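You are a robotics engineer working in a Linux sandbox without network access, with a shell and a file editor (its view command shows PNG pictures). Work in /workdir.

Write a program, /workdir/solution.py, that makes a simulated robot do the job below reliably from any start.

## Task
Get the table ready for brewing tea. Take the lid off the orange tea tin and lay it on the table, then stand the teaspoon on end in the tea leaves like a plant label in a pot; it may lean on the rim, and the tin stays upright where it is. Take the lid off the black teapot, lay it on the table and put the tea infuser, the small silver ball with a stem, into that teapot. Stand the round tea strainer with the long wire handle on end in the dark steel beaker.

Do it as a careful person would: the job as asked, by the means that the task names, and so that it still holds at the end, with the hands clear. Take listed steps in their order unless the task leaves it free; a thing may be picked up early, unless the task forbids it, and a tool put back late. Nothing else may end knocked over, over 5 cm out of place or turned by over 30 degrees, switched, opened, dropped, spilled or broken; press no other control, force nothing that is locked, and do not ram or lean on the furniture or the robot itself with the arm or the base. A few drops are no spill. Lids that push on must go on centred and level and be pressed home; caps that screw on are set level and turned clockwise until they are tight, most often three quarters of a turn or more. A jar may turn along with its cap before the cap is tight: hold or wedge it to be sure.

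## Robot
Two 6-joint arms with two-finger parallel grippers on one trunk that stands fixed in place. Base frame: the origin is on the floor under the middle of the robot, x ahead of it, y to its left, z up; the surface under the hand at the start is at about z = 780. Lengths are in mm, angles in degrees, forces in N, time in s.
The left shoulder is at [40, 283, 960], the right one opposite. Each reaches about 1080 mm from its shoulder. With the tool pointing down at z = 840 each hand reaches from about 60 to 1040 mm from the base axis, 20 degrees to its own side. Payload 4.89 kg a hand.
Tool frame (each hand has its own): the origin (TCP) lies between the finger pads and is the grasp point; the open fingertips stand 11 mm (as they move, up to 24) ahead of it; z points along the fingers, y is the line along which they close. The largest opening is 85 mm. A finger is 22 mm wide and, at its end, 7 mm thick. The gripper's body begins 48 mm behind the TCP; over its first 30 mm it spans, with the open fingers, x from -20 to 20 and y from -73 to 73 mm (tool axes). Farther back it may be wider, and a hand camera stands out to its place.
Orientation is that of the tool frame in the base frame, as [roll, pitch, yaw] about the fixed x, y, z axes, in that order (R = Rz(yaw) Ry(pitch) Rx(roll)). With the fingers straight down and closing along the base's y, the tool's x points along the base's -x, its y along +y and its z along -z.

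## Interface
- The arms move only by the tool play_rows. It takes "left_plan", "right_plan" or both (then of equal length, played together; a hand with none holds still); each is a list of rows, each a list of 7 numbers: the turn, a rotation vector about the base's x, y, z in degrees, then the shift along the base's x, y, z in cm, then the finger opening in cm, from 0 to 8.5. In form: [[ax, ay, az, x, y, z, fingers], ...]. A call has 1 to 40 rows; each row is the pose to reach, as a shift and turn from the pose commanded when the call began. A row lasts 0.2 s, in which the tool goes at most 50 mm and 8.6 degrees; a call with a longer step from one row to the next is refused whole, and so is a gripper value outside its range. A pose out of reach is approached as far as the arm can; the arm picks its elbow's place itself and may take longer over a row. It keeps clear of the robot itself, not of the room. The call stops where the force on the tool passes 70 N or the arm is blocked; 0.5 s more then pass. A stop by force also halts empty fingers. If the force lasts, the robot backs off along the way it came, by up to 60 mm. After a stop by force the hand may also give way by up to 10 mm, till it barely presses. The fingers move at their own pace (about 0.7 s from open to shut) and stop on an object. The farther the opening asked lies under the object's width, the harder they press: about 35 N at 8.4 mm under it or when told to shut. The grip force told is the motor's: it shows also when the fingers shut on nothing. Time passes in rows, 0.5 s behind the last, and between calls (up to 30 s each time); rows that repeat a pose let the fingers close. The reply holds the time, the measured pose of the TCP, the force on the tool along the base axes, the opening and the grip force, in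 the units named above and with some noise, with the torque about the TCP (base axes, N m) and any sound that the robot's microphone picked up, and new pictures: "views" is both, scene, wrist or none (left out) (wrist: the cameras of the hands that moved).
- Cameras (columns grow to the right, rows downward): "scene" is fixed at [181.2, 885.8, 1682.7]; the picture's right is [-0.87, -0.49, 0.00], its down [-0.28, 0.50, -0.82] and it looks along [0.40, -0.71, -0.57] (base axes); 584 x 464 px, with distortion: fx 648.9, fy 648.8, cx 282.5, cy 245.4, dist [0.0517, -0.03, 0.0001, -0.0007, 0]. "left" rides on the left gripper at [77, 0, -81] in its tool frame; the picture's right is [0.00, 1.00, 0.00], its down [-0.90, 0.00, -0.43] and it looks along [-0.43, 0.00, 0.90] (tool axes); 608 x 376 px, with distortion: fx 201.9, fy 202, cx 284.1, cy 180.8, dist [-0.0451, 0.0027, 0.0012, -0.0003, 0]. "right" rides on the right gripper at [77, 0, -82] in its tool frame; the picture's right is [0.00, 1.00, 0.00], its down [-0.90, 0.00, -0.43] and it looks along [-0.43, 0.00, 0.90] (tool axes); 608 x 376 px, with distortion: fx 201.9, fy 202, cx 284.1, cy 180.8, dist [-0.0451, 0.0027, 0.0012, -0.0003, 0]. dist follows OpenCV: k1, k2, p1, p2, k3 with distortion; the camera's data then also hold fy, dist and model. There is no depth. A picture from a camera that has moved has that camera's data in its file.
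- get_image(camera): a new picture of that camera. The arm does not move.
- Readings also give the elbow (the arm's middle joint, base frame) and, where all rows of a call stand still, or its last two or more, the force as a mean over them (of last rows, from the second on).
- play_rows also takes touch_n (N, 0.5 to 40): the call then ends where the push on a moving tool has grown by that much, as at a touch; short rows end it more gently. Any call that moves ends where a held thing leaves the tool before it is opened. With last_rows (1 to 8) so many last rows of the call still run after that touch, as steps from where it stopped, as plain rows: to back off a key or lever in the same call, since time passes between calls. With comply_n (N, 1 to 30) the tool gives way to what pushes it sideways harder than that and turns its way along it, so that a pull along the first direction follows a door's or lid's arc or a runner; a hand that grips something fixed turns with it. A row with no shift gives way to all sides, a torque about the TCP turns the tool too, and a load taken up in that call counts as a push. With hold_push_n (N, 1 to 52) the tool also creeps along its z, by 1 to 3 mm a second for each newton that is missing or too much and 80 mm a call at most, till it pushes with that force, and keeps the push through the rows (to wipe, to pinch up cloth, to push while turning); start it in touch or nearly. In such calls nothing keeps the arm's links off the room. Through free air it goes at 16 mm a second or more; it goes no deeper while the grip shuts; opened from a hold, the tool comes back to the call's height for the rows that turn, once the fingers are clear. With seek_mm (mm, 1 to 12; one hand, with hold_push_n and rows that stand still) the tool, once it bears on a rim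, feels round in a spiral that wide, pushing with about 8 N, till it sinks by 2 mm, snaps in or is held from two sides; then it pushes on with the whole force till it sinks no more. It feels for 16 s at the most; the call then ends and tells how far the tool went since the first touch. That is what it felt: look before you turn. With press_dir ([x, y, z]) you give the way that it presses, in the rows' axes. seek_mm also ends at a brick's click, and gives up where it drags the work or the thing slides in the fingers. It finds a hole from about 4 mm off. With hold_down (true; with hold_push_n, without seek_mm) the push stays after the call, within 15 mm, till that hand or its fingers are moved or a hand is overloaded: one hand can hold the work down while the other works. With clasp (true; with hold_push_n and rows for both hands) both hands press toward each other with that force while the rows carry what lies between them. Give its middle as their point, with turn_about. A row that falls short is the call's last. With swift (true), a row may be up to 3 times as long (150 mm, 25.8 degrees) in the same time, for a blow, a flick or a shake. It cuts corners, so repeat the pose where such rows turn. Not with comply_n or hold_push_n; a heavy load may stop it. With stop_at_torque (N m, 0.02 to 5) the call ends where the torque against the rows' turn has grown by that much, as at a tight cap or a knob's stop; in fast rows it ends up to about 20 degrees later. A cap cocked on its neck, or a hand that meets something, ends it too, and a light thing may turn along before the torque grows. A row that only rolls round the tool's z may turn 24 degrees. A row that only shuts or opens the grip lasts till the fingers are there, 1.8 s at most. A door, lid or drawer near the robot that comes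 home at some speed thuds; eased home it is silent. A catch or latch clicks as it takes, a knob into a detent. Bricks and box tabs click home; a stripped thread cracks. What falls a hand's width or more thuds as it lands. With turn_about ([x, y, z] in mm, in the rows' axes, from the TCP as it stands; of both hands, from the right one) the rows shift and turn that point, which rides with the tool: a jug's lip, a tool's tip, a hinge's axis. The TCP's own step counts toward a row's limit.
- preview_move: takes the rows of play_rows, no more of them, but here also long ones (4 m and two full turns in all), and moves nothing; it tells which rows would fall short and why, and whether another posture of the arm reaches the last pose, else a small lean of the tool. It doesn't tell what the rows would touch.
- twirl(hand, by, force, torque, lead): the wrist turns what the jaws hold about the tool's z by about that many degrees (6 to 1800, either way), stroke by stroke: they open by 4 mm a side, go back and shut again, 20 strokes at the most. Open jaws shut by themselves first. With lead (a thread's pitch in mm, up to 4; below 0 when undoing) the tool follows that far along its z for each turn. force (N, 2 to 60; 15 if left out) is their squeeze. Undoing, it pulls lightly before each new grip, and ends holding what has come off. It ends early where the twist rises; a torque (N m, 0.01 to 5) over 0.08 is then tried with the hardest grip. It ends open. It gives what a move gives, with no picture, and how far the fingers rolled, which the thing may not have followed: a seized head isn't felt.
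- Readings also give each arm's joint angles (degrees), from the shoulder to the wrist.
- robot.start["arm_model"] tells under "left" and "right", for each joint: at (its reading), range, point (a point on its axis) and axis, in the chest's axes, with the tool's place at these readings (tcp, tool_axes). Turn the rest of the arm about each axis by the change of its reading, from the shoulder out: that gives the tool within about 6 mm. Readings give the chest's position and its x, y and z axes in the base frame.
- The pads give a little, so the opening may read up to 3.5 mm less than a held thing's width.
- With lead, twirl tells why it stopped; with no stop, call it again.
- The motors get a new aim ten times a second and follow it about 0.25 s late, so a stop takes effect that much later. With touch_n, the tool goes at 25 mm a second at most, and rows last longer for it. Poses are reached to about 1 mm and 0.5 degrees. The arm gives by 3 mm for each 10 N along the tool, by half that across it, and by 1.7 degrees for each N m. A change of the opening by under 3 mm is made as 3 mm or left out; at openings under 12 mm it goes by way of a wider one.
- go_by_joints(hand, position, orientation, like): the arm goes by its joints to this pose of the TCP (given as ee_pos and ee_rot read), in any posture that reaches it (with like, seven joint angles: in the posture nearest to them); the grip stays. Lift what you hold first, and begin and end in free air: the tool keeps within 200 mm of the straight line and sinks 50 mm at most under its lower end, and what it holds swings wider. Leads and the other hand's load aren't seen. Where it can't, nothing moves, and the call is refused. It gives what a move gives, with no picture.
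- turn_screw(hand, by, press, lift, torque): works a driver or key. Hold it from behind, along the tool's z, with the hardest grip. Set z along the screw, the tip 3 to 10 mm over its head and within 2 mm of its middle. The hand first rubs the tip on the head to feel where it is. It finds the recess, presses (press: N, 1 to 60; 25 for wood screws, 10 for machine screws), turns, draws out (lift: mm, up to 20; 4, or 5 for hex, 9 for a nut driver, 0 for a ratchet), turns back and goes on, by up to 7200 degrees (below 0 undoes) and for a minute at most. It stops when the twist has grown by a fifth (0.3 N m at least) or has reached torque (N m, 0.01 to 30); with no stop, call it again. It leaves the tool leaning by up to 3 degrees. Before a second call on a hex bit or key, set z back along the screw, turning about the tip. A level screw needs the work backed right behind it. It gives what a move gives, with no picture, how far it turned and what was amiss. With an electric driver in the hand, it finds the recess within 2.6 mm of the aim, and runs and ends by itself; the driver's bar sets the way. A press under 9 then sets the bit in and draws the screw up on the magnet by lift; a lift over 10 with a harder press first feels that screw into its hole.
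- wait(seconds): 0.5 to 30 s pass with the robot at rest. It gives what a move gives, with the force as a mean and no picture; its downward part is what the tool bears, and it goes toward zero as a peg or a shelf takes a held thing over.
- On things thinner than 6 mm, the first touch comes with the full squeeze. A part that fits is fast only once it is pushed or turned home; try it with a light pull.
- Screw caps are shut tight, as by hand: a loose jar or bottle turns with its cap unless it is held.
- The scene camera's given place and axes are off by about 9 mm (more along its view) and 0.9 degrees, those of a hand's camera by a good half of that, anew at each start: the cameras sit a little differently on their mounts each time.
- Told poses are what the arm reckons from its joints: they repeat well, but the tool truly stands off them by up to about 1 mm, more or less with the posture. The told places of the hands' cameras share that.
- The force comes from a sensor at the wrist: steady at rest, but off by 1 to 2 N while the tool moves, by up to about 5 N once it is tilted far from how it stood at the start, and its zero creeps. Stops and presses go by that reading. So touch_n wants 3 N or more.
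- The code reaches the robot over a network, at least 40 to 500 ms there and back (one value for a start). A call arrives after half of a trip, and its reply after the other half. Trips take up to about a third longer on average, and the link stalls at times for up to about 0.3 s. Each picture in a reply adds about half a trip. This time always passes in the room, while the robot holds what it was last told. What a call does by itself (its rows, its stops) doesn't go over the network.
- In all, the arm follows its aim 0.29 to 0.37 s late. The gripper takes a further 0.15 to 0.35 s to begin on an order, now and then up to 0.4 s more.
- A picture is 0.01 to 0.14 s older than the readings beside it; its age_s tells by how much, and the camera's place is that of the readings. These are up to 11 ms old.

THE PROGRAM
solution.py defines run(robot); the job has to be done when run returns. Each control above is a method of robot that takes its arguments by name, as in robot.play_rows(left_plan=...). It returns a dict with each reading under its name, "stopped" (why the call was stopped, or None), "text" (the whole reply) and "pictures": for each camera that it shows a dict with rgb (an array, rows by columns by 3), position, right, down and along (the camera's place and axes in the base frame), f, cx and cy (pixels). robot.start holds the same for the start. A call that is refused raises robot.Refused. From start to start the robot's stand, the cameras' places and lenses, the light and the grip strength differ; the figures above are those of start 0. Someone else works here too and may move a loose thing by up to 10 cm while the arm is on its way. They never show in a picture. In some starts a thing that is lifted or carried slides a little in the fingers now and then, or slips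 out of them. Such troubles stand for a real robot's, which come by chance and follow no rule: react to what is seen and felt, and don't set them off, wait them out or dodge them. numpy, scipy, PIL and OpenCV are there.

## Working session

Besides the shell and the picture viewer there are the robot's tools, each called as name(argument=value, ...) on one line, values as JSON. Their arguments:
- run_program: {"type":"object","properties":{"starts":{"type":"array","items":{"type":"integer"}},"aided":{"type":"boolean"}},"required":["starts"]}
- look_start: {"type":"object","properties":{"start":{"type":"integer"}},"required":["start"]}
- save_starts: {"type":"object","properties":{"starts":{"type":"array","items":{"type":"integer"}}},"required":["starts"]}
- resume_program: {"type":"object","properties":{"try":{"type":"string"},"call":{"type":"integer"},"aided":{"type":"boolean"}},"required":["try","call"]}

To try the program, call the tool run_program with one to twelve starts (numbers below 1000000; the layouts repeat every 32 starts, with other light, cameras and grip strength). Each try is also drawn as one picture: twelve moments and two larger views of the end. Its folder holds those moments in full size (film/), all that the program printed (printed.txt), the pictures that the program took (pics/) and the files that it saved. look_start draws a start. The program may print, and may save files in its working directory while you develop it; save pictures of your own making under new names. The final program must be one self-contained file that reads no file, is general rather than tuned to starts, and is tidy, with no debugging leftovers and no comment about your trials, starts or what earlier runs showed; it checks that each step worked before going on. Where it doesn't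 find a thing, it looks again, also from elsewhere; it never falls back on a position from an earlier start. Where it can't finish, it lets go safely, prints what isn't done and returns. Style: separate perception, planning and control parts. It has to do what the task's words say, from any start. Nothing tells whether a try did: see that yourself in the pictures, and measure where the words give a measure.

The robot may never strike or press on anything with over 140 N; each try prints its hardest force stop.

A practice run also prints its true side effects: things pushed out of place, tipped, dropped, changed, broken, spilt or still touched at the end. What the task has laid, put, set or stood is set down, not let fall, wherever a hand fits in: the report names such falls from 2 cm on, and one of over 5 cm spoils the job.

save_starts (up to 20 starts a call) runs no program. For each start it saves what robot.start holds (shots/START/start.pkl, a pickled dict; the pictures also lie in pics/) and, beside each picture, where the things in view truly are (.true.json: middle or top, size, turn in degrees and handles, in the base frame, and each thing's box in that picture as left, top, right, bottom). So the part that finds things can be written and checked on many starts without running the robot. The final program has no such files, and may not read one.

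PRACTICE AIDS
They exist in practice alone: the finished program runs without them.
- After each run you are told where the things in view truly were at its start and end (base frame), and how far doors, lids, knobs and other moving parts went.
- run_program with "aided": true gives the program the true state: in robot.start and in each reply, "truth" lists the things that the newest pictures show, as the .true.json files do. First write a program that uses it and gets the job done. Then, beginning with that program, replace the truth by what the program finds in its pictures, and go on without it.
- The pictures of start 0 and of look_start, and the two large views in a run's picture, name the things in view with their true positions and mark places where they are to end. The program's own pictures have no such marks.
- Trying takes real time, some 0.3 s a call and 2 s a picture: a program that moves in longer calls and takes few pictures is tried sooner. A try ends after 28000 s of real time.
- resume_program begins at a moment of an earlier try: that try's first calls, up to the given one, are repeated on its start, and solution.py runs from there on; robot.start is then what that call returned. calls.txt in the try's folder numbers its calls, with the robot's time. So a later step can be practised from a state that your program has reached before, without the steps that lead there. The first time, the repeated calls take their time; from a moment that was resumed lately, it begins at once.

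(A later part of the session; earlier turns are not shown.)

```bash
cd /workdir/dev && cat src/25_match.py src/30_things.py
```

```text
# =============================================================================
# Perception: matching a thing's outline and colours to pictures
# =============================================================================

def ramp(value, zero, one):
    return np.clip((value - zero) / (one - zero), 0, 1)


def edge_map(view):
    """Per pixel, how clearly an edge or a thin line runs there: (cos 2a, sin 2a) times 0 to 1."""
    red, green, blue = np.moveaxis(blurred(view.rgb, 0.8), 2, 0)
    shades = np.log(np.dstack([red + 0.06, green + 0.05, blue + 0.1]))
    across, down = (cv2.Sobel(shades, cv2.CV_32F, *order) for order in ((1, 0), (0, 1)))
    tensor = blurred(np.dstack([(down * down - across * across).sum(2), (-2 * across * down).sum(2),
                                (down * down + across * across).sum(2)]), 0.8)
    faint = 12 * np.median(tensor[..., 2][view.clear > 0])
    return tensor[..., :2] / (tensor[..., 2:] + faint)


def colour_map(view, colour):
    """Per pixel, how much it has a colour, from 0 to 1."""
    rgb = blurred(view.rgb, 1.0)
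    red, green, blue = np.moveaxis(np.log(rgb + 0.015), 2, 0)
    light = green - np.median(green[view.clear > 0])
    neutral = ramp(red - green, 0.2, 0.08) * ramp(green - blue, 0.55, 0.3)
    if colour == "gold":
        gold = ramp(green - blue, 0.5, 0.9) * ramp(red - green, 0.32, 0.2) * ramp(light, 0, 0.4)
        return np.maximum(gold, 0.7 * ramp(rgb[..., 1], 0.8, 0.95))
    return {"steel": neutral * ramp(light, -0.2, 0.3), "grey": neutral,
            "dark": ramp(light, 0, -0.6), "black": ramp(light, -0.8, -1.4)}[colour]


@lru_cache(maxsize=64)
def graded_map(view, kind, grade):
    if grade:
        return blurred(graded_map(view, kind, 0), 2 ** (grade / 2 - 1))
    values = edge_map(view) if kind == "edge" else colour_map(view, kind)
    return (np.dstack([values, np.ones_like(view.clear)]) * view.clear[..., None]).astype(np.float32)


def evidence(view, kind, sigma):
    """A map ("edge" or a colour) blurred by about sigma pixels; its last layer is the visibility."""
    return graded_map(view, kind, max(0, int(round(2 * np.log2(max(sigma, 0.1)) + 2))))


def line(points, weight=1.0, outward=False):
    """Samples along a polyline: rows of place, direction, facing and weight.

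    An outward line runs anticlockwise round a wall and shows only from outside.
    """
    points = np.asarray(points, float)
    along = np.r_[0, np.cumsum(np.linalg.norm(np.diff(points, axis=0), axis=1))]
    stations = np.linspace(0, along[-1], max(2, int(along[-1] / 4)) + 1)
    ends = np.column_stack([np.interp(stations, along, column) for column in points.T])
    way = unit(np.diff(ends, axis=0))
    middles = (stations[1:] + stations[:-1]) / 2
    places = np.column_stack([np.interp(middles, along, column) for column in points.T])
    return np.column_stack([places, way, np.cross(way, UP) * outward, np.full(len(way), weight)])


def oval(radius, height, x=0.0, width=None, count=48):
    angles = np.linspace(0, 2 * np.pi, count + 1)
    return np.column_stack([x + radius * np.cos(angles), (width or radius) * np.sin(angles),
                            np.full(count + 1, height)])


def rounded_square(half, corner, height):
    arc = oval(corner, height, count=24)[:7] + (half - corner, half - corner, 0)
    points = np.vstack([arc @ turn(UP, quarter * 90).T for quarter in range(4)])
    return np.vstack([points, points[:1]])


def mirrored(points):
    return np.array(points, float) * (1, -1, 1)


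class Look:
    """How a thing looks, in its own frame: its lines, its round bodies and its colour."""

    def __init__(self, lines, colour, spots, globes=(), weight=0.5):
        self.lines = np.vstack(lines).astype(np.float32)
        self.colour, self.spots, self.weight = colour, np.array(spots, np.float32), weight
        self.globes = [(np.float32(centre), np.float32(radii), part) for centre, radii, part in globes]

    def outline(self, eyes, stride):
        """Places, directions and weights of the line samples as seen from eyes (its own frame)."""
        lines, count = self.lines[::stride], len(eyes)
        facing = eyes @ lines[:, 6:9].T >= (lines[:, :3] * lines[:, 6:9]).sum(axis=1)
        parts = [(np.broadcast_to(lines[:, :3], (count, len(lines), 3)),
                  np.broadcast_to(lines[:, 3:6], (count, len(lines), 3)), facing * lines[:, 9])]
        for centre, radii, weight in self.globes:
            eye = ((eyes - centre) / radii)[:, None]
            nearness = np.minimum(1 / (eye * eye).sum(axis=2, keepdims=True), 1)
            u = unit(np.cross(eye, np.float32([0.6, 0.8, 0.0]) + 1e-3))
            v = unit(np.cross(eye, u))
            samples = max(6, int(1.5 * radii[0] / stride))
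            angles = np.linspace(0, 2 * np.pi, samples, False, dtype=np.float32)[:, None]
            rim = eye * nearness + np.sqrt(1 - nearness) * (u * np.cos(angles) + v * np.sin(angles))
            parts.append((centre + rim * radii, (v * np.cos(angles) - u * np.sin(angles)) * radii,
                          np.full((count, samples), weight, np.float32)))
        return [np.concatenate(column, axis=1) for column in zip(*parts)]

    def fit(self, views, places, turns, slack=0.0):
        """How well each of some poses agrees with the views, up to 1; slack (mm) blurs them."""
        sums = np.zeros((4, len(places)))
        stride = max(1, int(slack / 2))
        for view in views:
            origins = ((places - view.camera.p) @ view.camera.R).astype(np.float32)
            axes = (turns.transpose(0, 2, 1) @ view.camera.R).astype(np.float32)
            distance = np.linalg.norm(origins + self.spots.mean(axis=0) @ axes, axis=1)
            trust = np.minimum(1, 280 / distance) ** 2
            sigma = 0.4 * slack * view.lens[0, 0] / np.percentile(distance, 30)
            points, ways, weights = self.outline(-(axes @ origins[..., None])[..., 0], stride)
            local, ways = origins[:, None] + points @ axes, ways @ axes
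            du, dv = (ways[..., k] * local[..., 2] - local[..., k] * ways[..., 2] for k in (0, 1))
            seen = cv2.remap(evidence(view, "edge", sigma), *view.pixels(local), cv2.INTER_LINEAR)
            agree = seen[..., 0] * (du * du - dv * dv) + seen[..., 1] * 2 * du * dv
            agree /= du * du + dv * dv + 1e-3
            weights = weights * (trust / weights.sum(axis=1))[:, None]
            spots = cv2.remap(evidence(view, self.colour, sigma),
                              *view.pixels(origins[:, None] + self.spots @ axes), cv2.INTER_LINEAR)
            sums += [(weights * agree).sum(axis=1), (weights * seen[..., 2]).sum(axis=1),
                     *(trust * spots.mean(axis=1).T)]
        edges, colours = sums[0::2] / (sums[1::2] + 0.12)
        return edges * (1 - self.weight + self.weight * colours) + 0.1 * colours * np.minimum(sums[1], 1)


Match = namedtuple("Match", "fit pose")


def search(look, views, frame, rest, shifts, turns, allowed=None):
    """The poses of a thing that agree best with the views, the best first.

    The thing may be off its pose rest, given in a frame, by up to shifts along
    and turns about that frame's axes. allowed(places) rules places out.
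    """
    limits = np.array([*shifts, *turns], float)
    squares = (rest.at(look.lines[:, :3]) ** 2).mean(axis=0)
    per_mm = np.r_[1, 1, 1, np.degrees(1 / np.maximum(np.sqrt(squares.sum() - squares), 20))]
    slack = float(np.clip((limits / per_mm).max() / 2.5, 1.5, 8))

    def posed(offsets):
        R = frame.R @ Rotation.from_rotvec(offsets[:, 3:], degrees=True).as_matrix()
        return frame.at(offsets[:, :3]) + R @ rest.p, R @ rest.R

    def fits(offsets, slack):
        found = np.full(len(offsets), -1.0)
        for first in range(0, len(offsets), 4000):
            places, R = posed(offsets[first:first + 4000])
            good = np.flatnonzero(allowed(places) if allowed else np.ones(len(places)))
            if len(good):
                found[first + good] = look.fit(views, places[good], R[good], slack)
        return found

    def lattice(axes):
        return np.stack(np.meshgrid(*axes, indexing="ij"), -1)

    grid = lattice([np.linspace(-limit, limit, 2 * int(np.ceil(limit / step)) + 1)
                    for limit, step in zip(limits, slack * per_mm)])
    found = fits(grid.reshape(-1, 6), slack).reshape(grid.shape[:-1])
    peaks = (found == maximum_filter(found, 3)) & (found > -1)
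    offsets = grid[peaks][np.argsort(-found[peaks])[:40]]
    moves = lattice([(-1, 0, 1) if limit else (0,) for limit in limits]).reshape(-1, 6) * per_mm
    while len(offsets) and slack > 0.3:
        slack /= 2
        for _ in range(2):
            tried = np.clip(offsets[:, None] + slack * moves, -limits, limits)
            found = fits(tried.reshape(-1, 6), slack).reshape(len(offsets), -1)
            offsets, found = tried[np.arange(len(tried)), found.argmax(axis=1)], found.max(axis=1)
        order = np.argsort(-found)[:max(3, len(offsets) // 2)]
        offsets, found = offsets[order], found[order]
    return [Match(float(fit), Pose(p, R)) for fit, p, R in zip(found, *posed(offsets))] if len(offsets) else []


# =============================================================================
# The things: how they look, how much room they take and where they are held
# =============================================================================
# A thing has a form for each way in which it can rest. A form's frame has its
# z up and its origin under the thing's roundest part; x points away from the
# handle, or along the teapot's spout.

LID_SEAT = 98.0      # both lids have their lower edge this high on their vessels
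Form = namedtuple("Form", "look least symmetry balls height carrier hub foot head top lean",
                  defaults=(0.0, None, None, None, None, None, 0.0))
Form.__doc__ = """One way in which a thing rests.

look, least: how it looks, and the least fit that counts as seeing it.
symmetry: the turn after which it looks the same; 0 if it is round.
balls: rows of x, y, z, r that cover it, and how far its top is above each.
height, carrier: how high its frame is, and the vessel that it then rests on.
hub: a round part of its look, which is quicker to find than the whole.
foot, head: the end on which it is to stand, and the part by which it is held.
top: the look of the part that shows when it stands in its vessel.
lean: how far it is leant toward the hand before it is let go there.
"""
Place = namedtuple("Place", "form pose")


def both_sides(points, weight=1.0):
    return [line(points, weight), line(mirrored(points), weight)]


def disc(radius, height):
    return np.vstack([oval(radius, height, count=6)[1:], (0, 0, height)])


def square_balls(half, height, radius, top):
    return np.array([(x, y, height, radius, top) for x in (-half, 0, half) for y in (-half, 0, half)])


def tin_walls(base):
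    return [line(rounded_square(37.2, 14.5, base + 2), 0.6, outward=True),
            line(rounded_square(36, 15, base + 93), 0.4, outward=True)]


def tin_lid(walls, **more):
    lines = [line(rounded_square(38, 14.5, 17)), line(rounded_square(38.3, 15, 2), outward=True)]
    return Form(Look(lines + walls, "gold", disc(24, 17), weight=0.6), 0.42, 90,
                square_balls(28, 9, 14, 9), head=vec(0, 0, 7), **more)


def shut_teapot_look(limbs):
    """The teapot with its lid on, in the lid's frame; with or without its handle and spout."""
    arc = np.radians(np.linspace(70, 260, 20))
    handle = np.column_stack([-72.5 + 35.5 * np.cos(arc), np.full(20, 5.5), -39 + 27 * np.sin(arc)])
    lines = [line(oval(40.4, 8.7), 0.6), line(oval(8.5, 30.7), 1.5)]
    if limbs:
        lines += both_sides(handle, 0.6) + both_sides([(84, 12, -50), (107, 7.5, -2)])
    return Look(lines, "dark", disc(40, -18), [((0, 0, -44), (61.5, 61.5, 60), 1.0)], weight=0.4)


def teapot_lid(look, symmetry, **more):
    rim = np.column_stack([oval(20, 12, count=8)[1:], np.full((8, 2), (20, 10))])
    return Form(look, 0.2, symmetry, np.vstack([rim, (0, 0, 27, 9, 9)]), head=vec(0, 0, 32), **more)


def strainer(plane, dome):
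    """The strainer with its ring and handle in a plane; its dome is on that side of the plane."""
    handle = plane.at([(-143.4, 0, 0), (-143, 4, 0), (-139, 7.7, 0), (-53, 6.2, 0), (-37, 9.5, 0)])
    ring, mesh = line(plane.at(oval(36.4, 0))), plane.at(disc(20, 3 * dome))
    wire = [(*plane.at((x, 0, 1)), 9, 3) for x in (*range(-134, -30, 15), 41)]
    return Form(Look([ring, *both_sides(handle, 0.7)], "steel", mesh), 0.42, 360,
                np.array([*wire, (*plane.at((5, 0, 10 * dome)), 34, 20)]),
                hub=Look([line(oval(36.4, plane.p[2]))], "steel", disc(20, plane.p[2])),
                foot=plane.at((-141.5, 0, 0)), head=plane.at((5.7, 0, 0)),
                top=Look([ring], "grey", mesh, weight=0.3), lean=-12 * dome)


def infuser(look, least, symmetry, foot, axis):
    """The infuser with its stem along an axis from its foot."""
    balls = [(*(foot + along * axis), radius, radius - 1)
             for along, radius in ((20, 23), (58, 8), (78, 8), (101, 9))]
    knob = Look([line([foot + 80 * axis, foot + 92 * axis], 0.5)], "dark", [foot + 103 * axis],
                [(foot + 103 * axis, (8.7, 8.7, 8.7), 1.0)], weight=0)
    return Form(look, least, symmetry, np.array(balls), foot=foot, head=foot + 101 * axis, top=knob)


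def spoon():
    handle = [(-116, 0, 3), (-113, 4.7, 2), (-88, 4.1, 4.4), (-23, 2.7, 14)]
    spots = [(-105, 0, 3), (-67, 0, 7), (-11, 0, 9), (1, 6, 9), (1, -6, 9), (13, 0, 9)]
    balls = [(x, 0, 6, 8, 6) for x in range(-109, -22, 14)] + [(x, 0, 7, 15, 7) for x in (-9, 8)]
    return Form(Look([line(oval(21.3, 12, width=14.9)), *both_sides(handle)], "grey", spots), 0.45, 360,
                np.array(balls), foot=vec(23, 0, 7), head=vec(-83, 0, 4),
                top=Look(both_sides(handle[:3]), "grey", spots[:1], weight=0))


INFUSER_TOP = [line(oval(21.8, 34.5)), line(oval(4.9, 111.8), 0.7), line(oval(8.7, 106.6), 0.7),
               line([(0, 0, 36), (0, 0, 90)], 0.5)]
INFUSER_SIDE = [*both_sides([(15, 20, 21), (-16, 20.5, 21)]), line([(-22, 0, 22), (-74, 0, 24)], 2.0),
                *both_sides([(-78, 8, 24), (-89, 8, 24)]),
                *(line(oval(20, 0)[14:35, ::-1] * (1, 1, -1) + (x, 0, 21), 0.6) for x in (17, -17))]
FORMS = {
    "tin": [Form(Look([line(rounded_square(36, 15, 113)), *tin_walls(0)], "grey", disc(22, 113)),
                 0.42, 90, square_balls(20, 100, 18, 13))],
    "tin lid": [tin_lid(tin_walls(-LID_SEAT), height=LID_SEAT, carrier="tin"), tin_lid([])],
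    "teapot": [Form(Look([line(oval(34.9, 104.6))], "black", disc(24, 104)), 0.35, 0,
                    np.array([(0, 0, 50, 63, 57), (75, 0, 50, 18, 18), (102, 0, 92, 15, 15),
                              (-80, 0, 75, 14, 20), (-100, 0, 70, 14, 20)]))],
    "teapot lid": [teapot_lid(shut_teapot_look(limbs=True), 360, height=LID_SEAT, carrier="teapot",
                              hub=shut_teapot_look(limbs=False)),
                   teapot_lid(Look([line(oval(38.7, 7.6)), line(oval(8.5, 30.7))], "dark",
                                   disc(24, 14), weight=0.3), 0)],
    "beaker": [Form(Look([line(oval(36.8, 102.5))], "grey", disc(24, 102)), 0.45, 0,
                    np.array([(0, 0, 66, 39, 39)]))],
    "infuser": [infuser(Look(INFUSER_TOP, "steel", disc(13, 34.5)), 0.45, 0, vec(0, 0, 0), UP),
                infuser(Look(INFUSER_SIDE, "steel", disc(10, 36)), 0.5, 360,
                        vec(17.5, 0, 21), unit(vec(-1, 0, 0.03)))],
    "strainer": [strainer(Pose(vec(0, 0, 35.6), turn((0, 1, 0), -14)), dome=-1),
                 strainer(Pose(vec(0, 0, 2.5), np.eye(3)), dome=1)],
    "spoon": [spoon()],
}

# How wide a thing reads in the fingers, their opening round it, and how far they reach past its head.
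Grasp = namedtuple("Grasp", "width opening depth")
GRASPS = {"tin lid": Grasp(81.6, 85, 3), "teapot lid": Grasp(18, 45, 9), "spoon": Grasp(8.4, 28, 9),
          "infuser": Grasp(16, 45, 9), "strainer": Grasp(64.5, 85, 15)}
TIN_WIDTH = 73.6

# Where a thing is to stand: the vessel, its floor's height and its rim, how far past the
# middle the foot goes, and the opening that lets go of the thing there.
Stand = namedtuple("Stand", "vessel floor rim beyond opening")
STANDS = {"spoon": Stand("tin", 4, line(rounded_square(35, 4, 113))[:, :3], 12, 24),
          "infuser": Stand("teapot", 7, line(oval(36, 107))[:, :3], 0, 26),
          "strainer": Stand("beaker", 4, line(oval(37, 105))[:, :3], 0, 85)}
```

```bash
cd /workdir/dev && cat src/35_sight.py src/40_planning.py
```

```text
# =============================================================================
# Perception: what is where
# =============================================================================

HERE = Pose(np.zeros(3), np.eye(3))


class Sight:
    """Keeps the latest views, and the places of the things as found in them."""

    def __init__(self):
        self.mounts = {}     # the error of each camera's mount
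        self.views = []
        self.places = {}

    def add(self, hand, picture):
        carried = moved_balls(hand.pose @ hand.load.held, hand.load.form.balls) if hand.load else ()
        view = View(picture, hand.pose, hand.opening, carried)
        if hand.name in self.mounts:
            view.mount(self.mounts[hand.name])
        self.views = [*self.views[-29:], view]
        return view

    def note(self, thing, form, pose):
        self.places[thing] = Place(form, pose)
        if form.carrier:
            self.places[form.carrier] = Place(FORMS[form.carrier][0], pose.shifted(-form.height * UP))

    def _others(self, thing, form):
        """Balls over the known things, but for this one and what it rests on or carries."""
        balls = [moved_balls(place.pose, place.form.balls) for other, place in self.places.items()
                 if other not in (thing, form.carrier) and place.form.carrier != thing]
        return np.vstack(balls) if balls else np.zeros((0, 4))

    def _allowed(self, thing, form, views):
        """A test of where a form may be: where its colour shows and is not a known thing's."""
        height, others = form.look.spots[:, 2].mean() * UP, self._others(thing, form)

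        def allowed(places):
            spots, back = np.unique(places.round(1) + height, axis=0, return_inverse=True)
            colour = np.zeros((len(spots), 2))
            for view in views:
                rays, balls = spots - view.camera.p, others[:, :3] - view.camera.p
                aside = (balls ** 2).sum(axis=1) - (unit(rays) @ balls.T) ** 2
                free = (aside > (others[:, 3] - 4) ** 2).all(axis=1)
                trust = free * np.minimum(1, 280 / np.linalg.norm(rays, axis=1)) ** 2
                colour += trust[:, None] * view.sample(evidence(view, form.look.colour, 2), spots[None])[0]
            return (colour[:, 0] > 0.25 * (colour[:, 1] + 0.12))[back.ravel()]
        return allowed

    def _matches(self, thing, form, views, around, reach):
        frame = standing(*around.p[:2], around.yaw, form.height)
        swing, allowed = (0, 0, form.symmetry / 2), self._allowed(thing, form, views)
        if form.hub is None:
            return search(form.look, views, frame, HERE, (reach, reach, 0), swing, allowed)[:1]
        hubs = []
        for match in search(form.hub, views, frame, HERE, (reach, reach, 0), (0, 0, 0), allowed):
            if all(np.linalg.norm(match.pose.p - hub.p) > 10 for hub in hubs):
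                hubs.append(match.pose)
        return [search(form.look, views, hub, HERE, (9, 9, 0), swing)[0] for hub in hubs]

    def _nearby(self, thing, view):
        form, pose = self.places[thing]
        return search(form.look, [view], pose, HERE, (10, 10, 0), (0, 0, 10 * bool(form.symmetry)))[0]

    def _is_open(self, vessel, views):
        if vessel not in self.places:
            return False
        return any(self._nearby(vessel, view).fit > 0.55 for view in views)

    def find(self, thing, views, around, reach, forms=None):
        """Seeks a thing in any of its forms within reach of a pose; returns whether it is there."""
        forms = forms or [form for form in FORMS[thing] if not self._is_open(form.carrier, views)]
        found = [(match.fit / form.least, form, match.pose) for form in forms
                 for match in self._matches(thing, form, views, around, reach)]
        sureness, form, pose = max(found, key=lambda entry: entry[0], default=(0, None, None))
        if sureness >= 1:
            self.note(thing, form, pose)
        return sureness >= 1

    def follow(self, thing, view):
        """Measures a thing's place anew; returns how far it has moved, infinity if it is not seen."""
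        form, before = self.places[thing]
        match = self._nearby(thing, view)
        if match.fit >= form.least and offset(match.pose, before) < 9:
            self.note(thing, form, match.pose)
        elif not self.find(thing, [view], before, 130, [form]):
            return np.inf
        return offset(self.places[thing].pose, before)

    def stays(self, thing, view):
        """Whether a thing that may be partly hidden is still in its place."""
        form, before = self.places[thing]
        match = self._nearby(thing, view)
        return match.fit >= 0.65 * form.least and offset(match.pose, before) < 10

    def stands(self, thing, form, pose, views, lean=15):
        """Whether a thing is seen standing in its vessel, leaning by at most so much from a pose."""
        foot = Pose(pose.at(form.foot), np.eye(3))
        match = search(form.top, views, foot, foot.inverse() @ pose, (0, 0, 0), (lean, lean, 3 * lean))[0]
        if match.fit >= 0.42:
            self.note(thing, form, match.pose)
        return match.fit >= 0.42

    def is_bare(self, spot, radius):
        """Whether one of the last three views of a spot shows plain wood all round it."""
        grid = table_grid(spot, radius, 4.0)
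        points, verdicts = grid[np.linalg.norm(grid[..., :2] - spot, axis=2) < radius][None], []
        for view in reversed(self.views):
            if unit(view.camera.p - points)[..., 2].min() > 0.4 and view.sample(view.clear, points).min() > 0:
                edges = np.linalg.norm(view.sample(evidence(view, "edge", 0), points)[0, :, :2], axis=1)
                grey = view.sample(evidence(view, "grey", 0), points)[0, :, 0]
                verdicts.append((edges > 0.6).mean() < 0.03 and grey.mean() < 0.5)
                if verdicts[-1] or len(verdicts) == 3:
                    break
        return any(verdicts)


# =============================================================================
# Planning
# =============================================================================

ROW_STEP, ROW_TURN = 40.0, 7.5      # the longest row that is planned
AMPLE, LEAST = 25.0, 3.0            # clearances: all that is wanted, the least accepted
HOVER = 50.0                        # a hand looks from this high over where it grips
TIN_APPROACH = (150, 110, 75, 40, 18, 0)    # stops on the way to holding the tin
CAMERA_AT, CAMERA_AIM = vec(77, 0, -81), unit(vec(-0.26, 0, 0.96))   # its clear line of sight


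class Arm:
    """Kinematics of one arm, in its posture with the elbow up."""

    UPPER, FORE, ASIDE, WRIST, HAND = 425.0, 392.0, 134.0, 100.0, 242.0

    def __init__(self, name, start):
        model = start["arm_model"][name]
        self.side = 1 if name == "right" else -1
        self.base = np.array(start["chest position"]) + model["point"][0]
        self.limits = np.delete(np.array(model["range"]), 2, axis=0)
        self.limits[2, 0] = 8.0      # keep off the stretched elbow
        self.limits[4, 0] = 20.0     # and off the straight wrist

    def _plane(self, swing):
        along = level(self.side * swing)
        return along, np.cross(UP, along)

    def joints(self, pose):
        """The six joint angles for a tool pose, or None if it is out of reach."""
        x, z = pose.R[:, 0], pose.R[:, 2]
        wrist = pose.p - self.HAND * z - self.base
        radius = np.hypot(wrist[0], wrist[1])
        if radius < 2 * self.ASIDE:
            return None
        swing = self.side * heading_of(wrist) - np.degrees(np.arcsin(self.ASIDE / radius))
        along, across = self._plane(swing)
        link = np.cross(z, across)
        link /= np.linalg.norm(link) + 1e-9
        r, _, h = np.array([along, across, UP]) @ (wrist - self.WRIST * link)
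        cosine = (r * r + h * h - self.UPPER ** 2 - self.FORE ** 2) / (2 * self.UPPER * self.FORE)
        if abs(cosine) > 1:
            return None
        elbow = np.arccos(cosine)
        shoulder = np.arctan2(r, h) - np.arctan2(self.FORE * np.sin(elbow),
                                                 self.UPPER + self.FORE * cosine)
        pitch = shoulder + elbow - np.arctan2(link @ along, link[2]) + np.pi / 2
        bend = np.arctan2(z @ np.cross(across, link), self.side * z @ across)
        roll = self.side * np.arctan2(np.cross(-link, x) @ z, -link @ x)
        q = np.r_[swing, np.degrees([shoulder, elbow, pitch, bend, roll])]
        q[3] = (q[3] + 76) % 360 - 76
        inside = (q > self.limits[:, 0] + 1) & (q < self.limits[:, 1] - 1)
        return q if inside.all() else None

    def body(self, q):
        """The tool pose at these joint angles, and balls (x, y, z, r) that cover the arm."""
        along, across = self._plane(q[0])
        inward = self.side * across

        def leaning(angle):
            return np.sin(np.radians(angle)) * along + np.cos(np.radians(angle)) * UP

        elbow = self.base + self.UPPER * leaning(q[1])
        first = elbow + self.FORE * leaning(q[1] + q[2]) + self.ASIDE * inward
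        link = leaning(q[1] + q[2] - q[3] + 90)
        wrist = first + self.WRIST * link
        bend, roll = np.radians(q[4]), np.radians(self.side * q[5])
        z = np.cos(bend) * inward + np.sin(bend) * np.cross(across, link)
        x = -np.cos(roll) * link - np.sin(roll) * np.cross(z, link)
        tubes = ((self.base + 138 * inward, elbow + 138 * inward, 56, 9),
                 (elbow + 150 * inward, elbow + 20 * inward, 60, 4),
                 (elbow + 7 * inward, first - 127 * inward, 44, 11),
                 (first - 147 * inward, first + 5 * inward, 43, 6),
                 (first - 15 * link, wrist, 43, 5),
                 (wrist - 20 * z, wrist + 100 * z, 43, 5))
        balls = np.vstack([np.column_stack([np.linspace(a, b, n), np.full(n, r)])
                           for a, b, r, n in tubes])
        return Pose(wrist + self.HAND * z, np.column_stack([x, np.cross(z, x), z])), balls


def gripper_balls(opening):
    """Balls that cover the gripper and its camera in the tool frame; the last four are the fingers."""
    half, tip = opening / 2, fingertip(opening)
    balls = [(0, 0, -120, 42), (0, 0, -90, 38), (0, -18, -66, 22), (0, 18, -66, 22),
             (83, 0, -95, 21), (55, 0, -108, 12)]
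    for side in (-1, 1):
        balls += [(0, side * (half + 17), tip - 54, 19), (0, side * (45 + half / 4), -62, 19),
                  (0, side * 52, -84, 18)]
    balls += [(0, side * (half + 5), tip - back, 11) for side in (-1, 1) for back in (11, 28)]
    return np.array(balls, float)


def gap_between(balls, others):
    apart = np.linalg.norm(balls[:, None, :3] - others[None, :, :3], axis=2)
    return (apart - balls[:, None, 3] - others[None, :, 3]).min()


def gap_to_posts(balls, posts):
    """The gap between balls and upright cylinders (x, y, top, r) that stand on the table."""
    if not len(posts):
        return np.inf
    beside = np.linalg.norm(balls[:, None, :2] - posts[None, :, :2], axis=2) - posts[None, :, 3]
    above = balls[:, None, 2] - posts[None, :, 2]
    apart = np.where((beside > 0) & (above > 0), np.hypot(beside, above), np.maximum(beside, above))
    return (apart - balls[:, None, 3]).min()


def gap_to_rim(pose, opening, rim):
    """The gap between the gripper's flat sides and the points of a vessel's rim."""
    x, y, z = pose.inverse().at(rim).T
    tip = fingertip(opening)
    return min(np.linalg.norm(np.maximum([abs(x) - thick, abs(y) - wide, z - front], 0), axis=0).min()
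               for thick, wide, front in ((11, opening / 2 + 11, tip), (20, 73, tip - 38)))


def straight(start, goal, step=ROW_STEP, turn_step=ROW_TURN, about=None):
    """Poses a row apart on the straight way; it is the way of the point about (tool frame)."""
    about = np.zeros(3) if about is None else about
    way, spin = goal.at(about) - start.at(about), turn_vector(goal.R @ start.R.T)
    rows = max(1, int(np.ceil(max(np.linalg.norm(goal.p - start.p) / step,
                                  np.linalg.norm(spin) / turn_step))))
    poses = []
    for part in np.arange(1, rows + 1) / rows:
        R = Rotation.from_rotvec(part * spin, degrees=True).as_matrix() @ start.R
        poses.append(Pose(start.at(about) + part * way - R @ about, R))
    return poses


def other_hand(name):
    return HANDS[1 - HANDS.index(name)]


def resting(name):
    """Where a hand waits, clear of the work."""
    return Pose(vec(470, 400 if name == "left" else -400, TABLE + 340), aimed(0, 90))


def best(choices, room_of, what):
    """Of some pairs of cost and choice, the room and choice with most room for its cost."""
    score, chosen = -np.inf, None
    for cost, choice in sorted(choices, key=lambda pair: pair[0]):
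        if AMPLE - cost <= score:
            break
        room = room_of(choice)
        if room >= LEAST and min(room, AMPLE) - cost > score:
            score, chosen = min(room, AMPLE) - cost, (room, choice)
    if chosen is None:
        raise NoRoom(f"there is no room to {what}")
    return chosen


def grips(thing, form):
    """Pairs of cost and tool pose, in the form's frame, with which a thing can be taken.

    A thing that lies is taken at a slant, so that the hand is above the vessel's
    rim once the thing has been turned on end.
    """
    if form.foot is not None and unit(form.head - form.foot)[2] < 0.5:
        ways = [(abs(tilt - 33) / 2.5, heading_of(form.head - form.foot), 90 + tilt)
                for tilt in range(-2, 44, 5)]
    elif form.symmetry == 90:
        ways = [(abs(slope - 90) / 3, heading, slope)
                for heading in range(0, 360, 90) for slope in range(50, 131, 10)]
    else:
        ways = [((90 - slope) / 3, heading, slope) for heading in range(0, 360, 30) for slope in (90, 75)]
    grasp, found = GRASPS[thing], []
    for cost, heading, slope in ways:
        R = aimed(heading, slope)
        tip = form.head + grasp.depth * R[:, 2]
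        tip[2] = max(tip[2], 11 * abs(R[2, 0]) - form.height)
        found.append((cost, Pose(tip - fingertip(grasp.width) * R[:, 2], R)))
    return found


def meets_table(pose, opening):
    """Whether the fingertips come down to the table at a tool pose."""
    return pose.at((0, 0, fingertip(opening)))[2] - 11 * abs(pose.R[2, 0]) < TABLE + 1


Standing = namedtuple("Standing", "before over inside down leant")
Standing.__doc__ = """Tool poses for standing a thing in a vessel, in the order that they come."""


class Planner:
    """Judges poses and finds paths among the things whose places are known."""

    def __init__(self, start, places, hands):
        self.arms = {name: Arm(name, start) for name in HANDS}
        self.places, self.hands = places, hands

    def posts(self, without=()):
        """Upright cylinders (x, y, top, r) that cover the known things."""
        found = [moved_balls(pose, form.balls) + np.outer(form.balls[:, 4], (0, 0, 1, 0))
                 for thing, (form, pose) in self.places.items() if thing not in without]
        return np.vstack(found) if found else np.zeros((0, 4))

    def balls(self, name, pose, opening):
        """Balls over a whole arm at a tool pose, or None if that is out of reach."""
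        q = self.arms[name].joints(pose)
        if q is None:
            return None
        return np.vstack([self.arms[name].body(q)[1], moved_balls(pose, gripper_balls(opening))])

    def present_balls(self, name):
        hand = self.hands[name]
        return np.vstack([self.arms[name].body(hand.joints)[1],
                          moved_balls(hand.pose, gripper_balls(hand.opening))])

    def room(self, name, poses, opening, without=(), load=None, other=None):
        """The least clearance over some tool poses; minus infinity if one is out of reach.

        without: things that may be touched; load: a held thing that has to stay
        clear too; other: balls of the other arm.
        """
        posts, least = self.posts(without), np.inf
        for pose in poses:
            balls = self.balls(name, pose, opening)
            if balls is None:
                return -np.inf
            raised = balls[:-4]
            if load is not None:
                carried = moved_balls(pose @ load.held, load.form.balls)
                balls, raised = np.vstack([balls, carried]), np.vstack([raised, carried])
            least = min(least, (raised[:, 2] - raised[:, 3]).min() - TABLE, gap_to_posts(balls, posts))
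            if other is not None:
                least = min(least, gap_between(balls, other) - 12)
        return least

    def effort(self, name, pose):
        """A cost for reaching far and for twisting the wrist."""
        q = self.arms[name].joints(pose)
        return np.inf if q is None else np.linalg.norm(pose.p - self.arms[name].base) / 40 + abs(q[5]) / 45

    # ----- paths -----

    def _raised(self, name, pose, height):
        """The pose lifted to a height, and drawn in as far as the arm needs for that."""
        arm = self.arms[name]
        inward = unit((arm.base - pose.p) * (1, 1, 0))
        for drawn in range(0, 300, 20):
            lifted = pose.shifted(max(0, height - pose.p[2]) * UP + drawn * inward)
            if arm.joints(lifted) is not None:
                return lifted
        return pose

    def _by_joints(self, name, a, b):
        """Poses a row apart on the way from joint angles a to b."""
        arm = self.arms[name]
        rows = 1
        while True:
            poses = [arm.body(q)[0] for q in np.linspace(a, b, rows + 1)]
            excess = max(max(np.linalg.norm(v.p - u.p) / ROW_STEP,
                             np.linalg.norm(turn_vector(v.R @ u.R.T)) / ROW_TURN)
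                         for u, v in zip(poses, poses[1:]))
            if excess <= 1:
                return poses[1:]
            rows = max(rows + 1, int(rows * excess))

    def path(self, name, goal):
        """The lowest roomy path from where a hand is to a goal."""
        arm, hand = self.arms[name], self.hands[name]
        other, opening = self.present_balls(other_hand(name)), max(hand.opening, hand.asked)
        if arm.joints(goal) is None:
            raise NoRoom(f"the {name} hand cannot reach its goal")

        def room(poses):
            return self.room(name, poses, opening, load=hand.load, other=other)

        wanted = min(AMPLE, room([hand.pose]), room([goal])) - 2
        ways = [[]]
        for height in TABLE + np.array([120, 160, 200, 250, 300, 360, 420]):
            if height > min(hand.pose.p[2], goal.p[2]):
                ways.append([self._raised(name, pose, height) for pose in (hand.pose, goal)])
        ways.append([*ways[-1][:1], resting(name), *ways[-1][1:]])
        tried = []
        for way in ways:
            stops = [hand.joints] + [arm.joints(pose) for pose in way + [goal]]
            stops = [q for q in stops if q is not None]
            poses = [pose for a, b in zip(stops, stops[1:]) if np.abs(b - a).max() > 0.2
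                     for pose in self._by_joints(name, a, b)] or [goal]
            if room(poses) >= max(wanted, 0):
                return poses
            tried.append((len(tried) / 2, poses))
        return best(tried, room, f"move the {name} hand")[1]

    # ----- poses to work from -----

    def view(self, point, distance, heading=0):
        """A hand and a pose from which its camera sees a point from about that far."""
        choices = []
        for name, slope, swing, further in product(HANDS, (90, 75, 60), (0, -30, 30), (0, 40, 90)):
            R = aimed(heading + swing, slope)
            pose = Pose(point - R @ (CAMERA_AT + (distance + further) * CAMERA_AIM), R)
            cost = ((90 - slope) + abs(swing) + further) / 10 + self.effort(name, pose)
            choices.append((cost + 10 * bool(self.hands[name].load), (name, pose)))
        return best(choices, lambda choice: self.room(choice[0], choice[1:], 85,
                                                      load=self.hands[choice[0]].load), "look")[1]

    def tin_grips(self):
        """Hand and grip that hold the tin, and those that pull its lid; both in the lid's frame."""
        form, lid = self.places["tin lid"]
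        holding = [(abs(slope - 35) / 3, Pose((height - LID_SEAT) * UP - 18 * level(heading),
                                              aimed(heading, slope)))
                   for heading in range(0, 360, 90)
                   for slope, height in ((35, 55), (42, 55), (42, 50), (30, 58), (25, 62))]

        def feasible(grips, way):
            for name, (cost, grip) in product(HANDS, grips):
                poses = way(lid @ grip)
                room = self.room(name, poses, 85, without=("tin", "tin lid"))
                if room >= LEAST:
                    yield cost, name, grip, room, np.vstack([self.balls(name, pose, 85) for pose in poses])

        holds = feasible(holding, lambda pose: [pose.backed(by) for by in (150, 75, 0)])
        pulls = feasible(grips("tin lid", form), lambda pose: [pose.shifted(HOVER * UP), pose])
        pairs = [(hold[0] + pull[0], (hold[1:], pull[1:]))
                 for hold, pull in product(holds, pulls) if hold[1] != pull[1]]

        def room(pair):
            (*_, hold_room, hold_balls), (*_, pull_room, pull_balls) = pair
            return min(hold_room, pull_room, gap_between(hold_balls, pull_balls) - 12)

        hold, pull = best(pairs, room, "hold the tin with both hands")[1]
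        return hold[:2], pull[:2]

    def grip(self, thing):
        """The best hand and grip for a thing, with a view to where it goes; in its form's frame."""
        form, place = self.places[thing]

        def room(choice):
            name, grip = choice
            pose = place @ grip
            least = self.room(name, [pose, pose.shifted(HOVER * UP)], GRASPS[thing].opening,
                              without=(thing, form.carrier))
            if least >= LEAST and thing in STANDS:
                try:
                    return min(least, self.standing(name, thing, form, grip.inverse())[0])
                except NoRoom:
                    return -np.inf
            return least

        choices = [(cost + self.effort(name, place @ grip), (name, grip))
                   for name, (cost, grip) in product(HANDS, grips(thing, form))]
        return best(choices, room, f"take the {thing}")[1]

    def laying(self, name, is_bare):
        """The tool pose that lays a hand's load on the nearest free spot of the table."""
        hand, posts = self.hands[name], self.posts()
        now, balls = hand.pose @ hand.load.held, hand.load.form.balls
        radius = (np.linalg.norm(balls[:, :2], axis=1) + balls[:, 3]).max()
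        spots = table_grid(now.p, 400, 20)[..., :2].reshape(-1, 2)
        among = (spots > posts[:, :2].min(axis=0) + radius - (0, 130)) & (spots < posts[:, :2].max(axis=0) + 130)
        free = (np.linalg.norm(spots[:, None] - posts[:, :2], axis=2) - posts[:, 3]).min(axis=1) - radius
        costs = (np.linalg.norm(spots - now.p[:2], axis=1) - 3 * np.minimum(free, 70)) / 20
        good, other = among.all(axis=1) & (free > 35), self.present_balls(other_hand(name))

        def pose_at(spot):
            return standing(*spot, now.yaw) @ hand.load.held.inverse()

        def room(spot):
            poses = [pose_at(spot).shifted(height * UP) for height in (0, HOVER, 110)]
            least = self.room(name, poses, 85, other=other)
            return least if least >= LEAST and is_bare(spot, radius + 10) else -np.inf

        return pose_at(best(zip(costs[good], spots[good]), room, f"lay the {hand.load.thing} down")[1])

    def standing(self, name, thing, form, held):
        """The room and the poses for standing a thing, held so, on end in its vessel."""
        stand = STANDS[thing]
        vessel = self.places[stand.vessel].pose
        rim, foot = vessel.at(stand.rim), held.at(form.foot)
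        on_end = Rotation.align_vectors([UP, level(0)], [unit(held.at(form.head) - foot), vec(-0.5, 0, 1)],
                                        weights=[np.inf, 1])[0].as_matrix()

        def poses(heading):
            R, ahead = turn(UP, heading) @ on_end, level(heading)
            over = Pose(vec(*vessel.p[:2], rim[0, 2] + 30) - R @ foot, R)
            down = Pose(vessel.p + stand.floor * UP + (stand.beyond - 0.8 * form.lean) * ahead - R @ foot, R)
            for _ in range(9):
                if gap_to_rim(down, stand.opening, rim) < 7:
                    down = down.shifted(2 * UP)
            return Standing(over.shifted(R[:, 2] * (-70, -70, 0)), over, over.shifted(-45 * UP), down,
                            down.turned(turn(level(heading + 90), -form.lean), down.at(foot)))

        def room(heading):
            way = poses(heading)
            if gap_to_rim(way.down, stand.opening, rim) < 3:
                return -np.inf
            least = self.room(name, [*way, way.leant.backed(60)], stand.opening, without=(stand.vessel, thing))
            return least - (way.down.at(foot)[2] - TABLE - stand.floor) / 2

        outward = heading_of(vessel.p - self.arms[name].base)
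        least, heading = best([(abs(swing) / 15, outward + swing) for swing in range(-90, 91, 15)], room,
                              f"put the {thing} into the {stand.vessel}")
        return least, poses(heading)
```

```bash
cd /workdir/dev && cat src/50_control.py
```

```text
# =============================================================================
# Control
# =============================================================================

Load = namedtuple("Load", "thing form held taken_at")
Load.__doc__ = """A held thing, its form, its pose in the tool frame and the tool pose that took it."""


class Hand:
    """Plays rows on one arm and keeps its readings."""

    def __init__(self, robot, name):
        self.robot, self.name = robot, name
        self._read(robot.start)
        self.aim = self.pose                  # the pose last commanded
        self.asked = min(self.opening, 85.0)  # the opening last commanded
        self.load = None
        self.release = None                   # among the things: the opening with which to leave them

    def _read(self, reply):
        name = self.name
        self.pose = Pose(np.array(reply[f"{name}_ee_pos"], float),
                         Rotation.from_euler("xyz", reply[f"{name}_ee_rot"], degrees=True).as_matrix())
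        self.joints = np.delete(np.array(reply[f"{name}_joint angles"], float), 2)
        self.opening = float(reply[f"{name}_width"])
        self.torque = np.array(reply[f"{name}_torque"], float)

    def _check_load(self, stopped):
        if self.load and ("left the tool" in (stopped or "")
                          or self.opening < GRASPS[self.load.thing].width - 5):
            raise Slip(f"the {self.load.thing} slipped out of the fingers")

    def _call(self, poses, **options):
        rows = [[*map(float, turn_vector(pose.R @ self.aim.R.T)),
                 *map(float, (pose.p - self.aim.p) / 10), self.asked / 10] for pose in poses]
        try:
            reply = self.robot.play_rows(**{f"{self.name}_plan": rows}, views="none", **options)
        except self.robot.Refused as refusal:
            raise Trouble(f"a move of the {self.name} hand was refused: {refusal}")
        self._read(reply)
        missed = np.linalg.norm(self.pose.p - poses[-1].p)
        self.aim = self.pose if reply["stopped"] or missed > 1.5 else poses[-1]
        self._check_load(reply["stopped"])
        return reply["stopped"] or ("it fell short" if missed > 12 else None)

    def play(self, poses, **options):
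        """Goes through poses a row apart; returns why it stopped, or None."""
        for first in range(0, len(poses), 21):
            rows = poses[first:first + 21]
            stopped = self._call(straight(self.aim, rows[0], 48, 8.4) + rows[1:] + rows[-1:], **options)
            if stopped:
                return stopped
        return None

    def follow(self, poses):
        """Goes through free air."""
        stopped = self.play(poses)
        if stopped:
            raise Trouble(f"the {self.name} hand stopped on its way: {stopped}")

    def move(self, goal, step=10.0):
        self.follow(straight(self.aim, goal, step, 4.0))

    def feel(self, goal, step=4.0, force=3.0, about=None):
        """Goes slowly to a goal; returns whether something stopped it before."""
        return bool(self.play(straight(self.aim, goal, step, 2.0, about), touch_n=force))

    def fingers(self, opening):
        """Opens or shuts the fingers; returns the opening that they come to."""
        self.asked = float(opening)
        self._call([self.aim] * 3)
        return self.opening

    def picture(self):
        self.aim = self.pose
        return self.robot.get_image(camera=self.name)["pictures"][self.name]
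```

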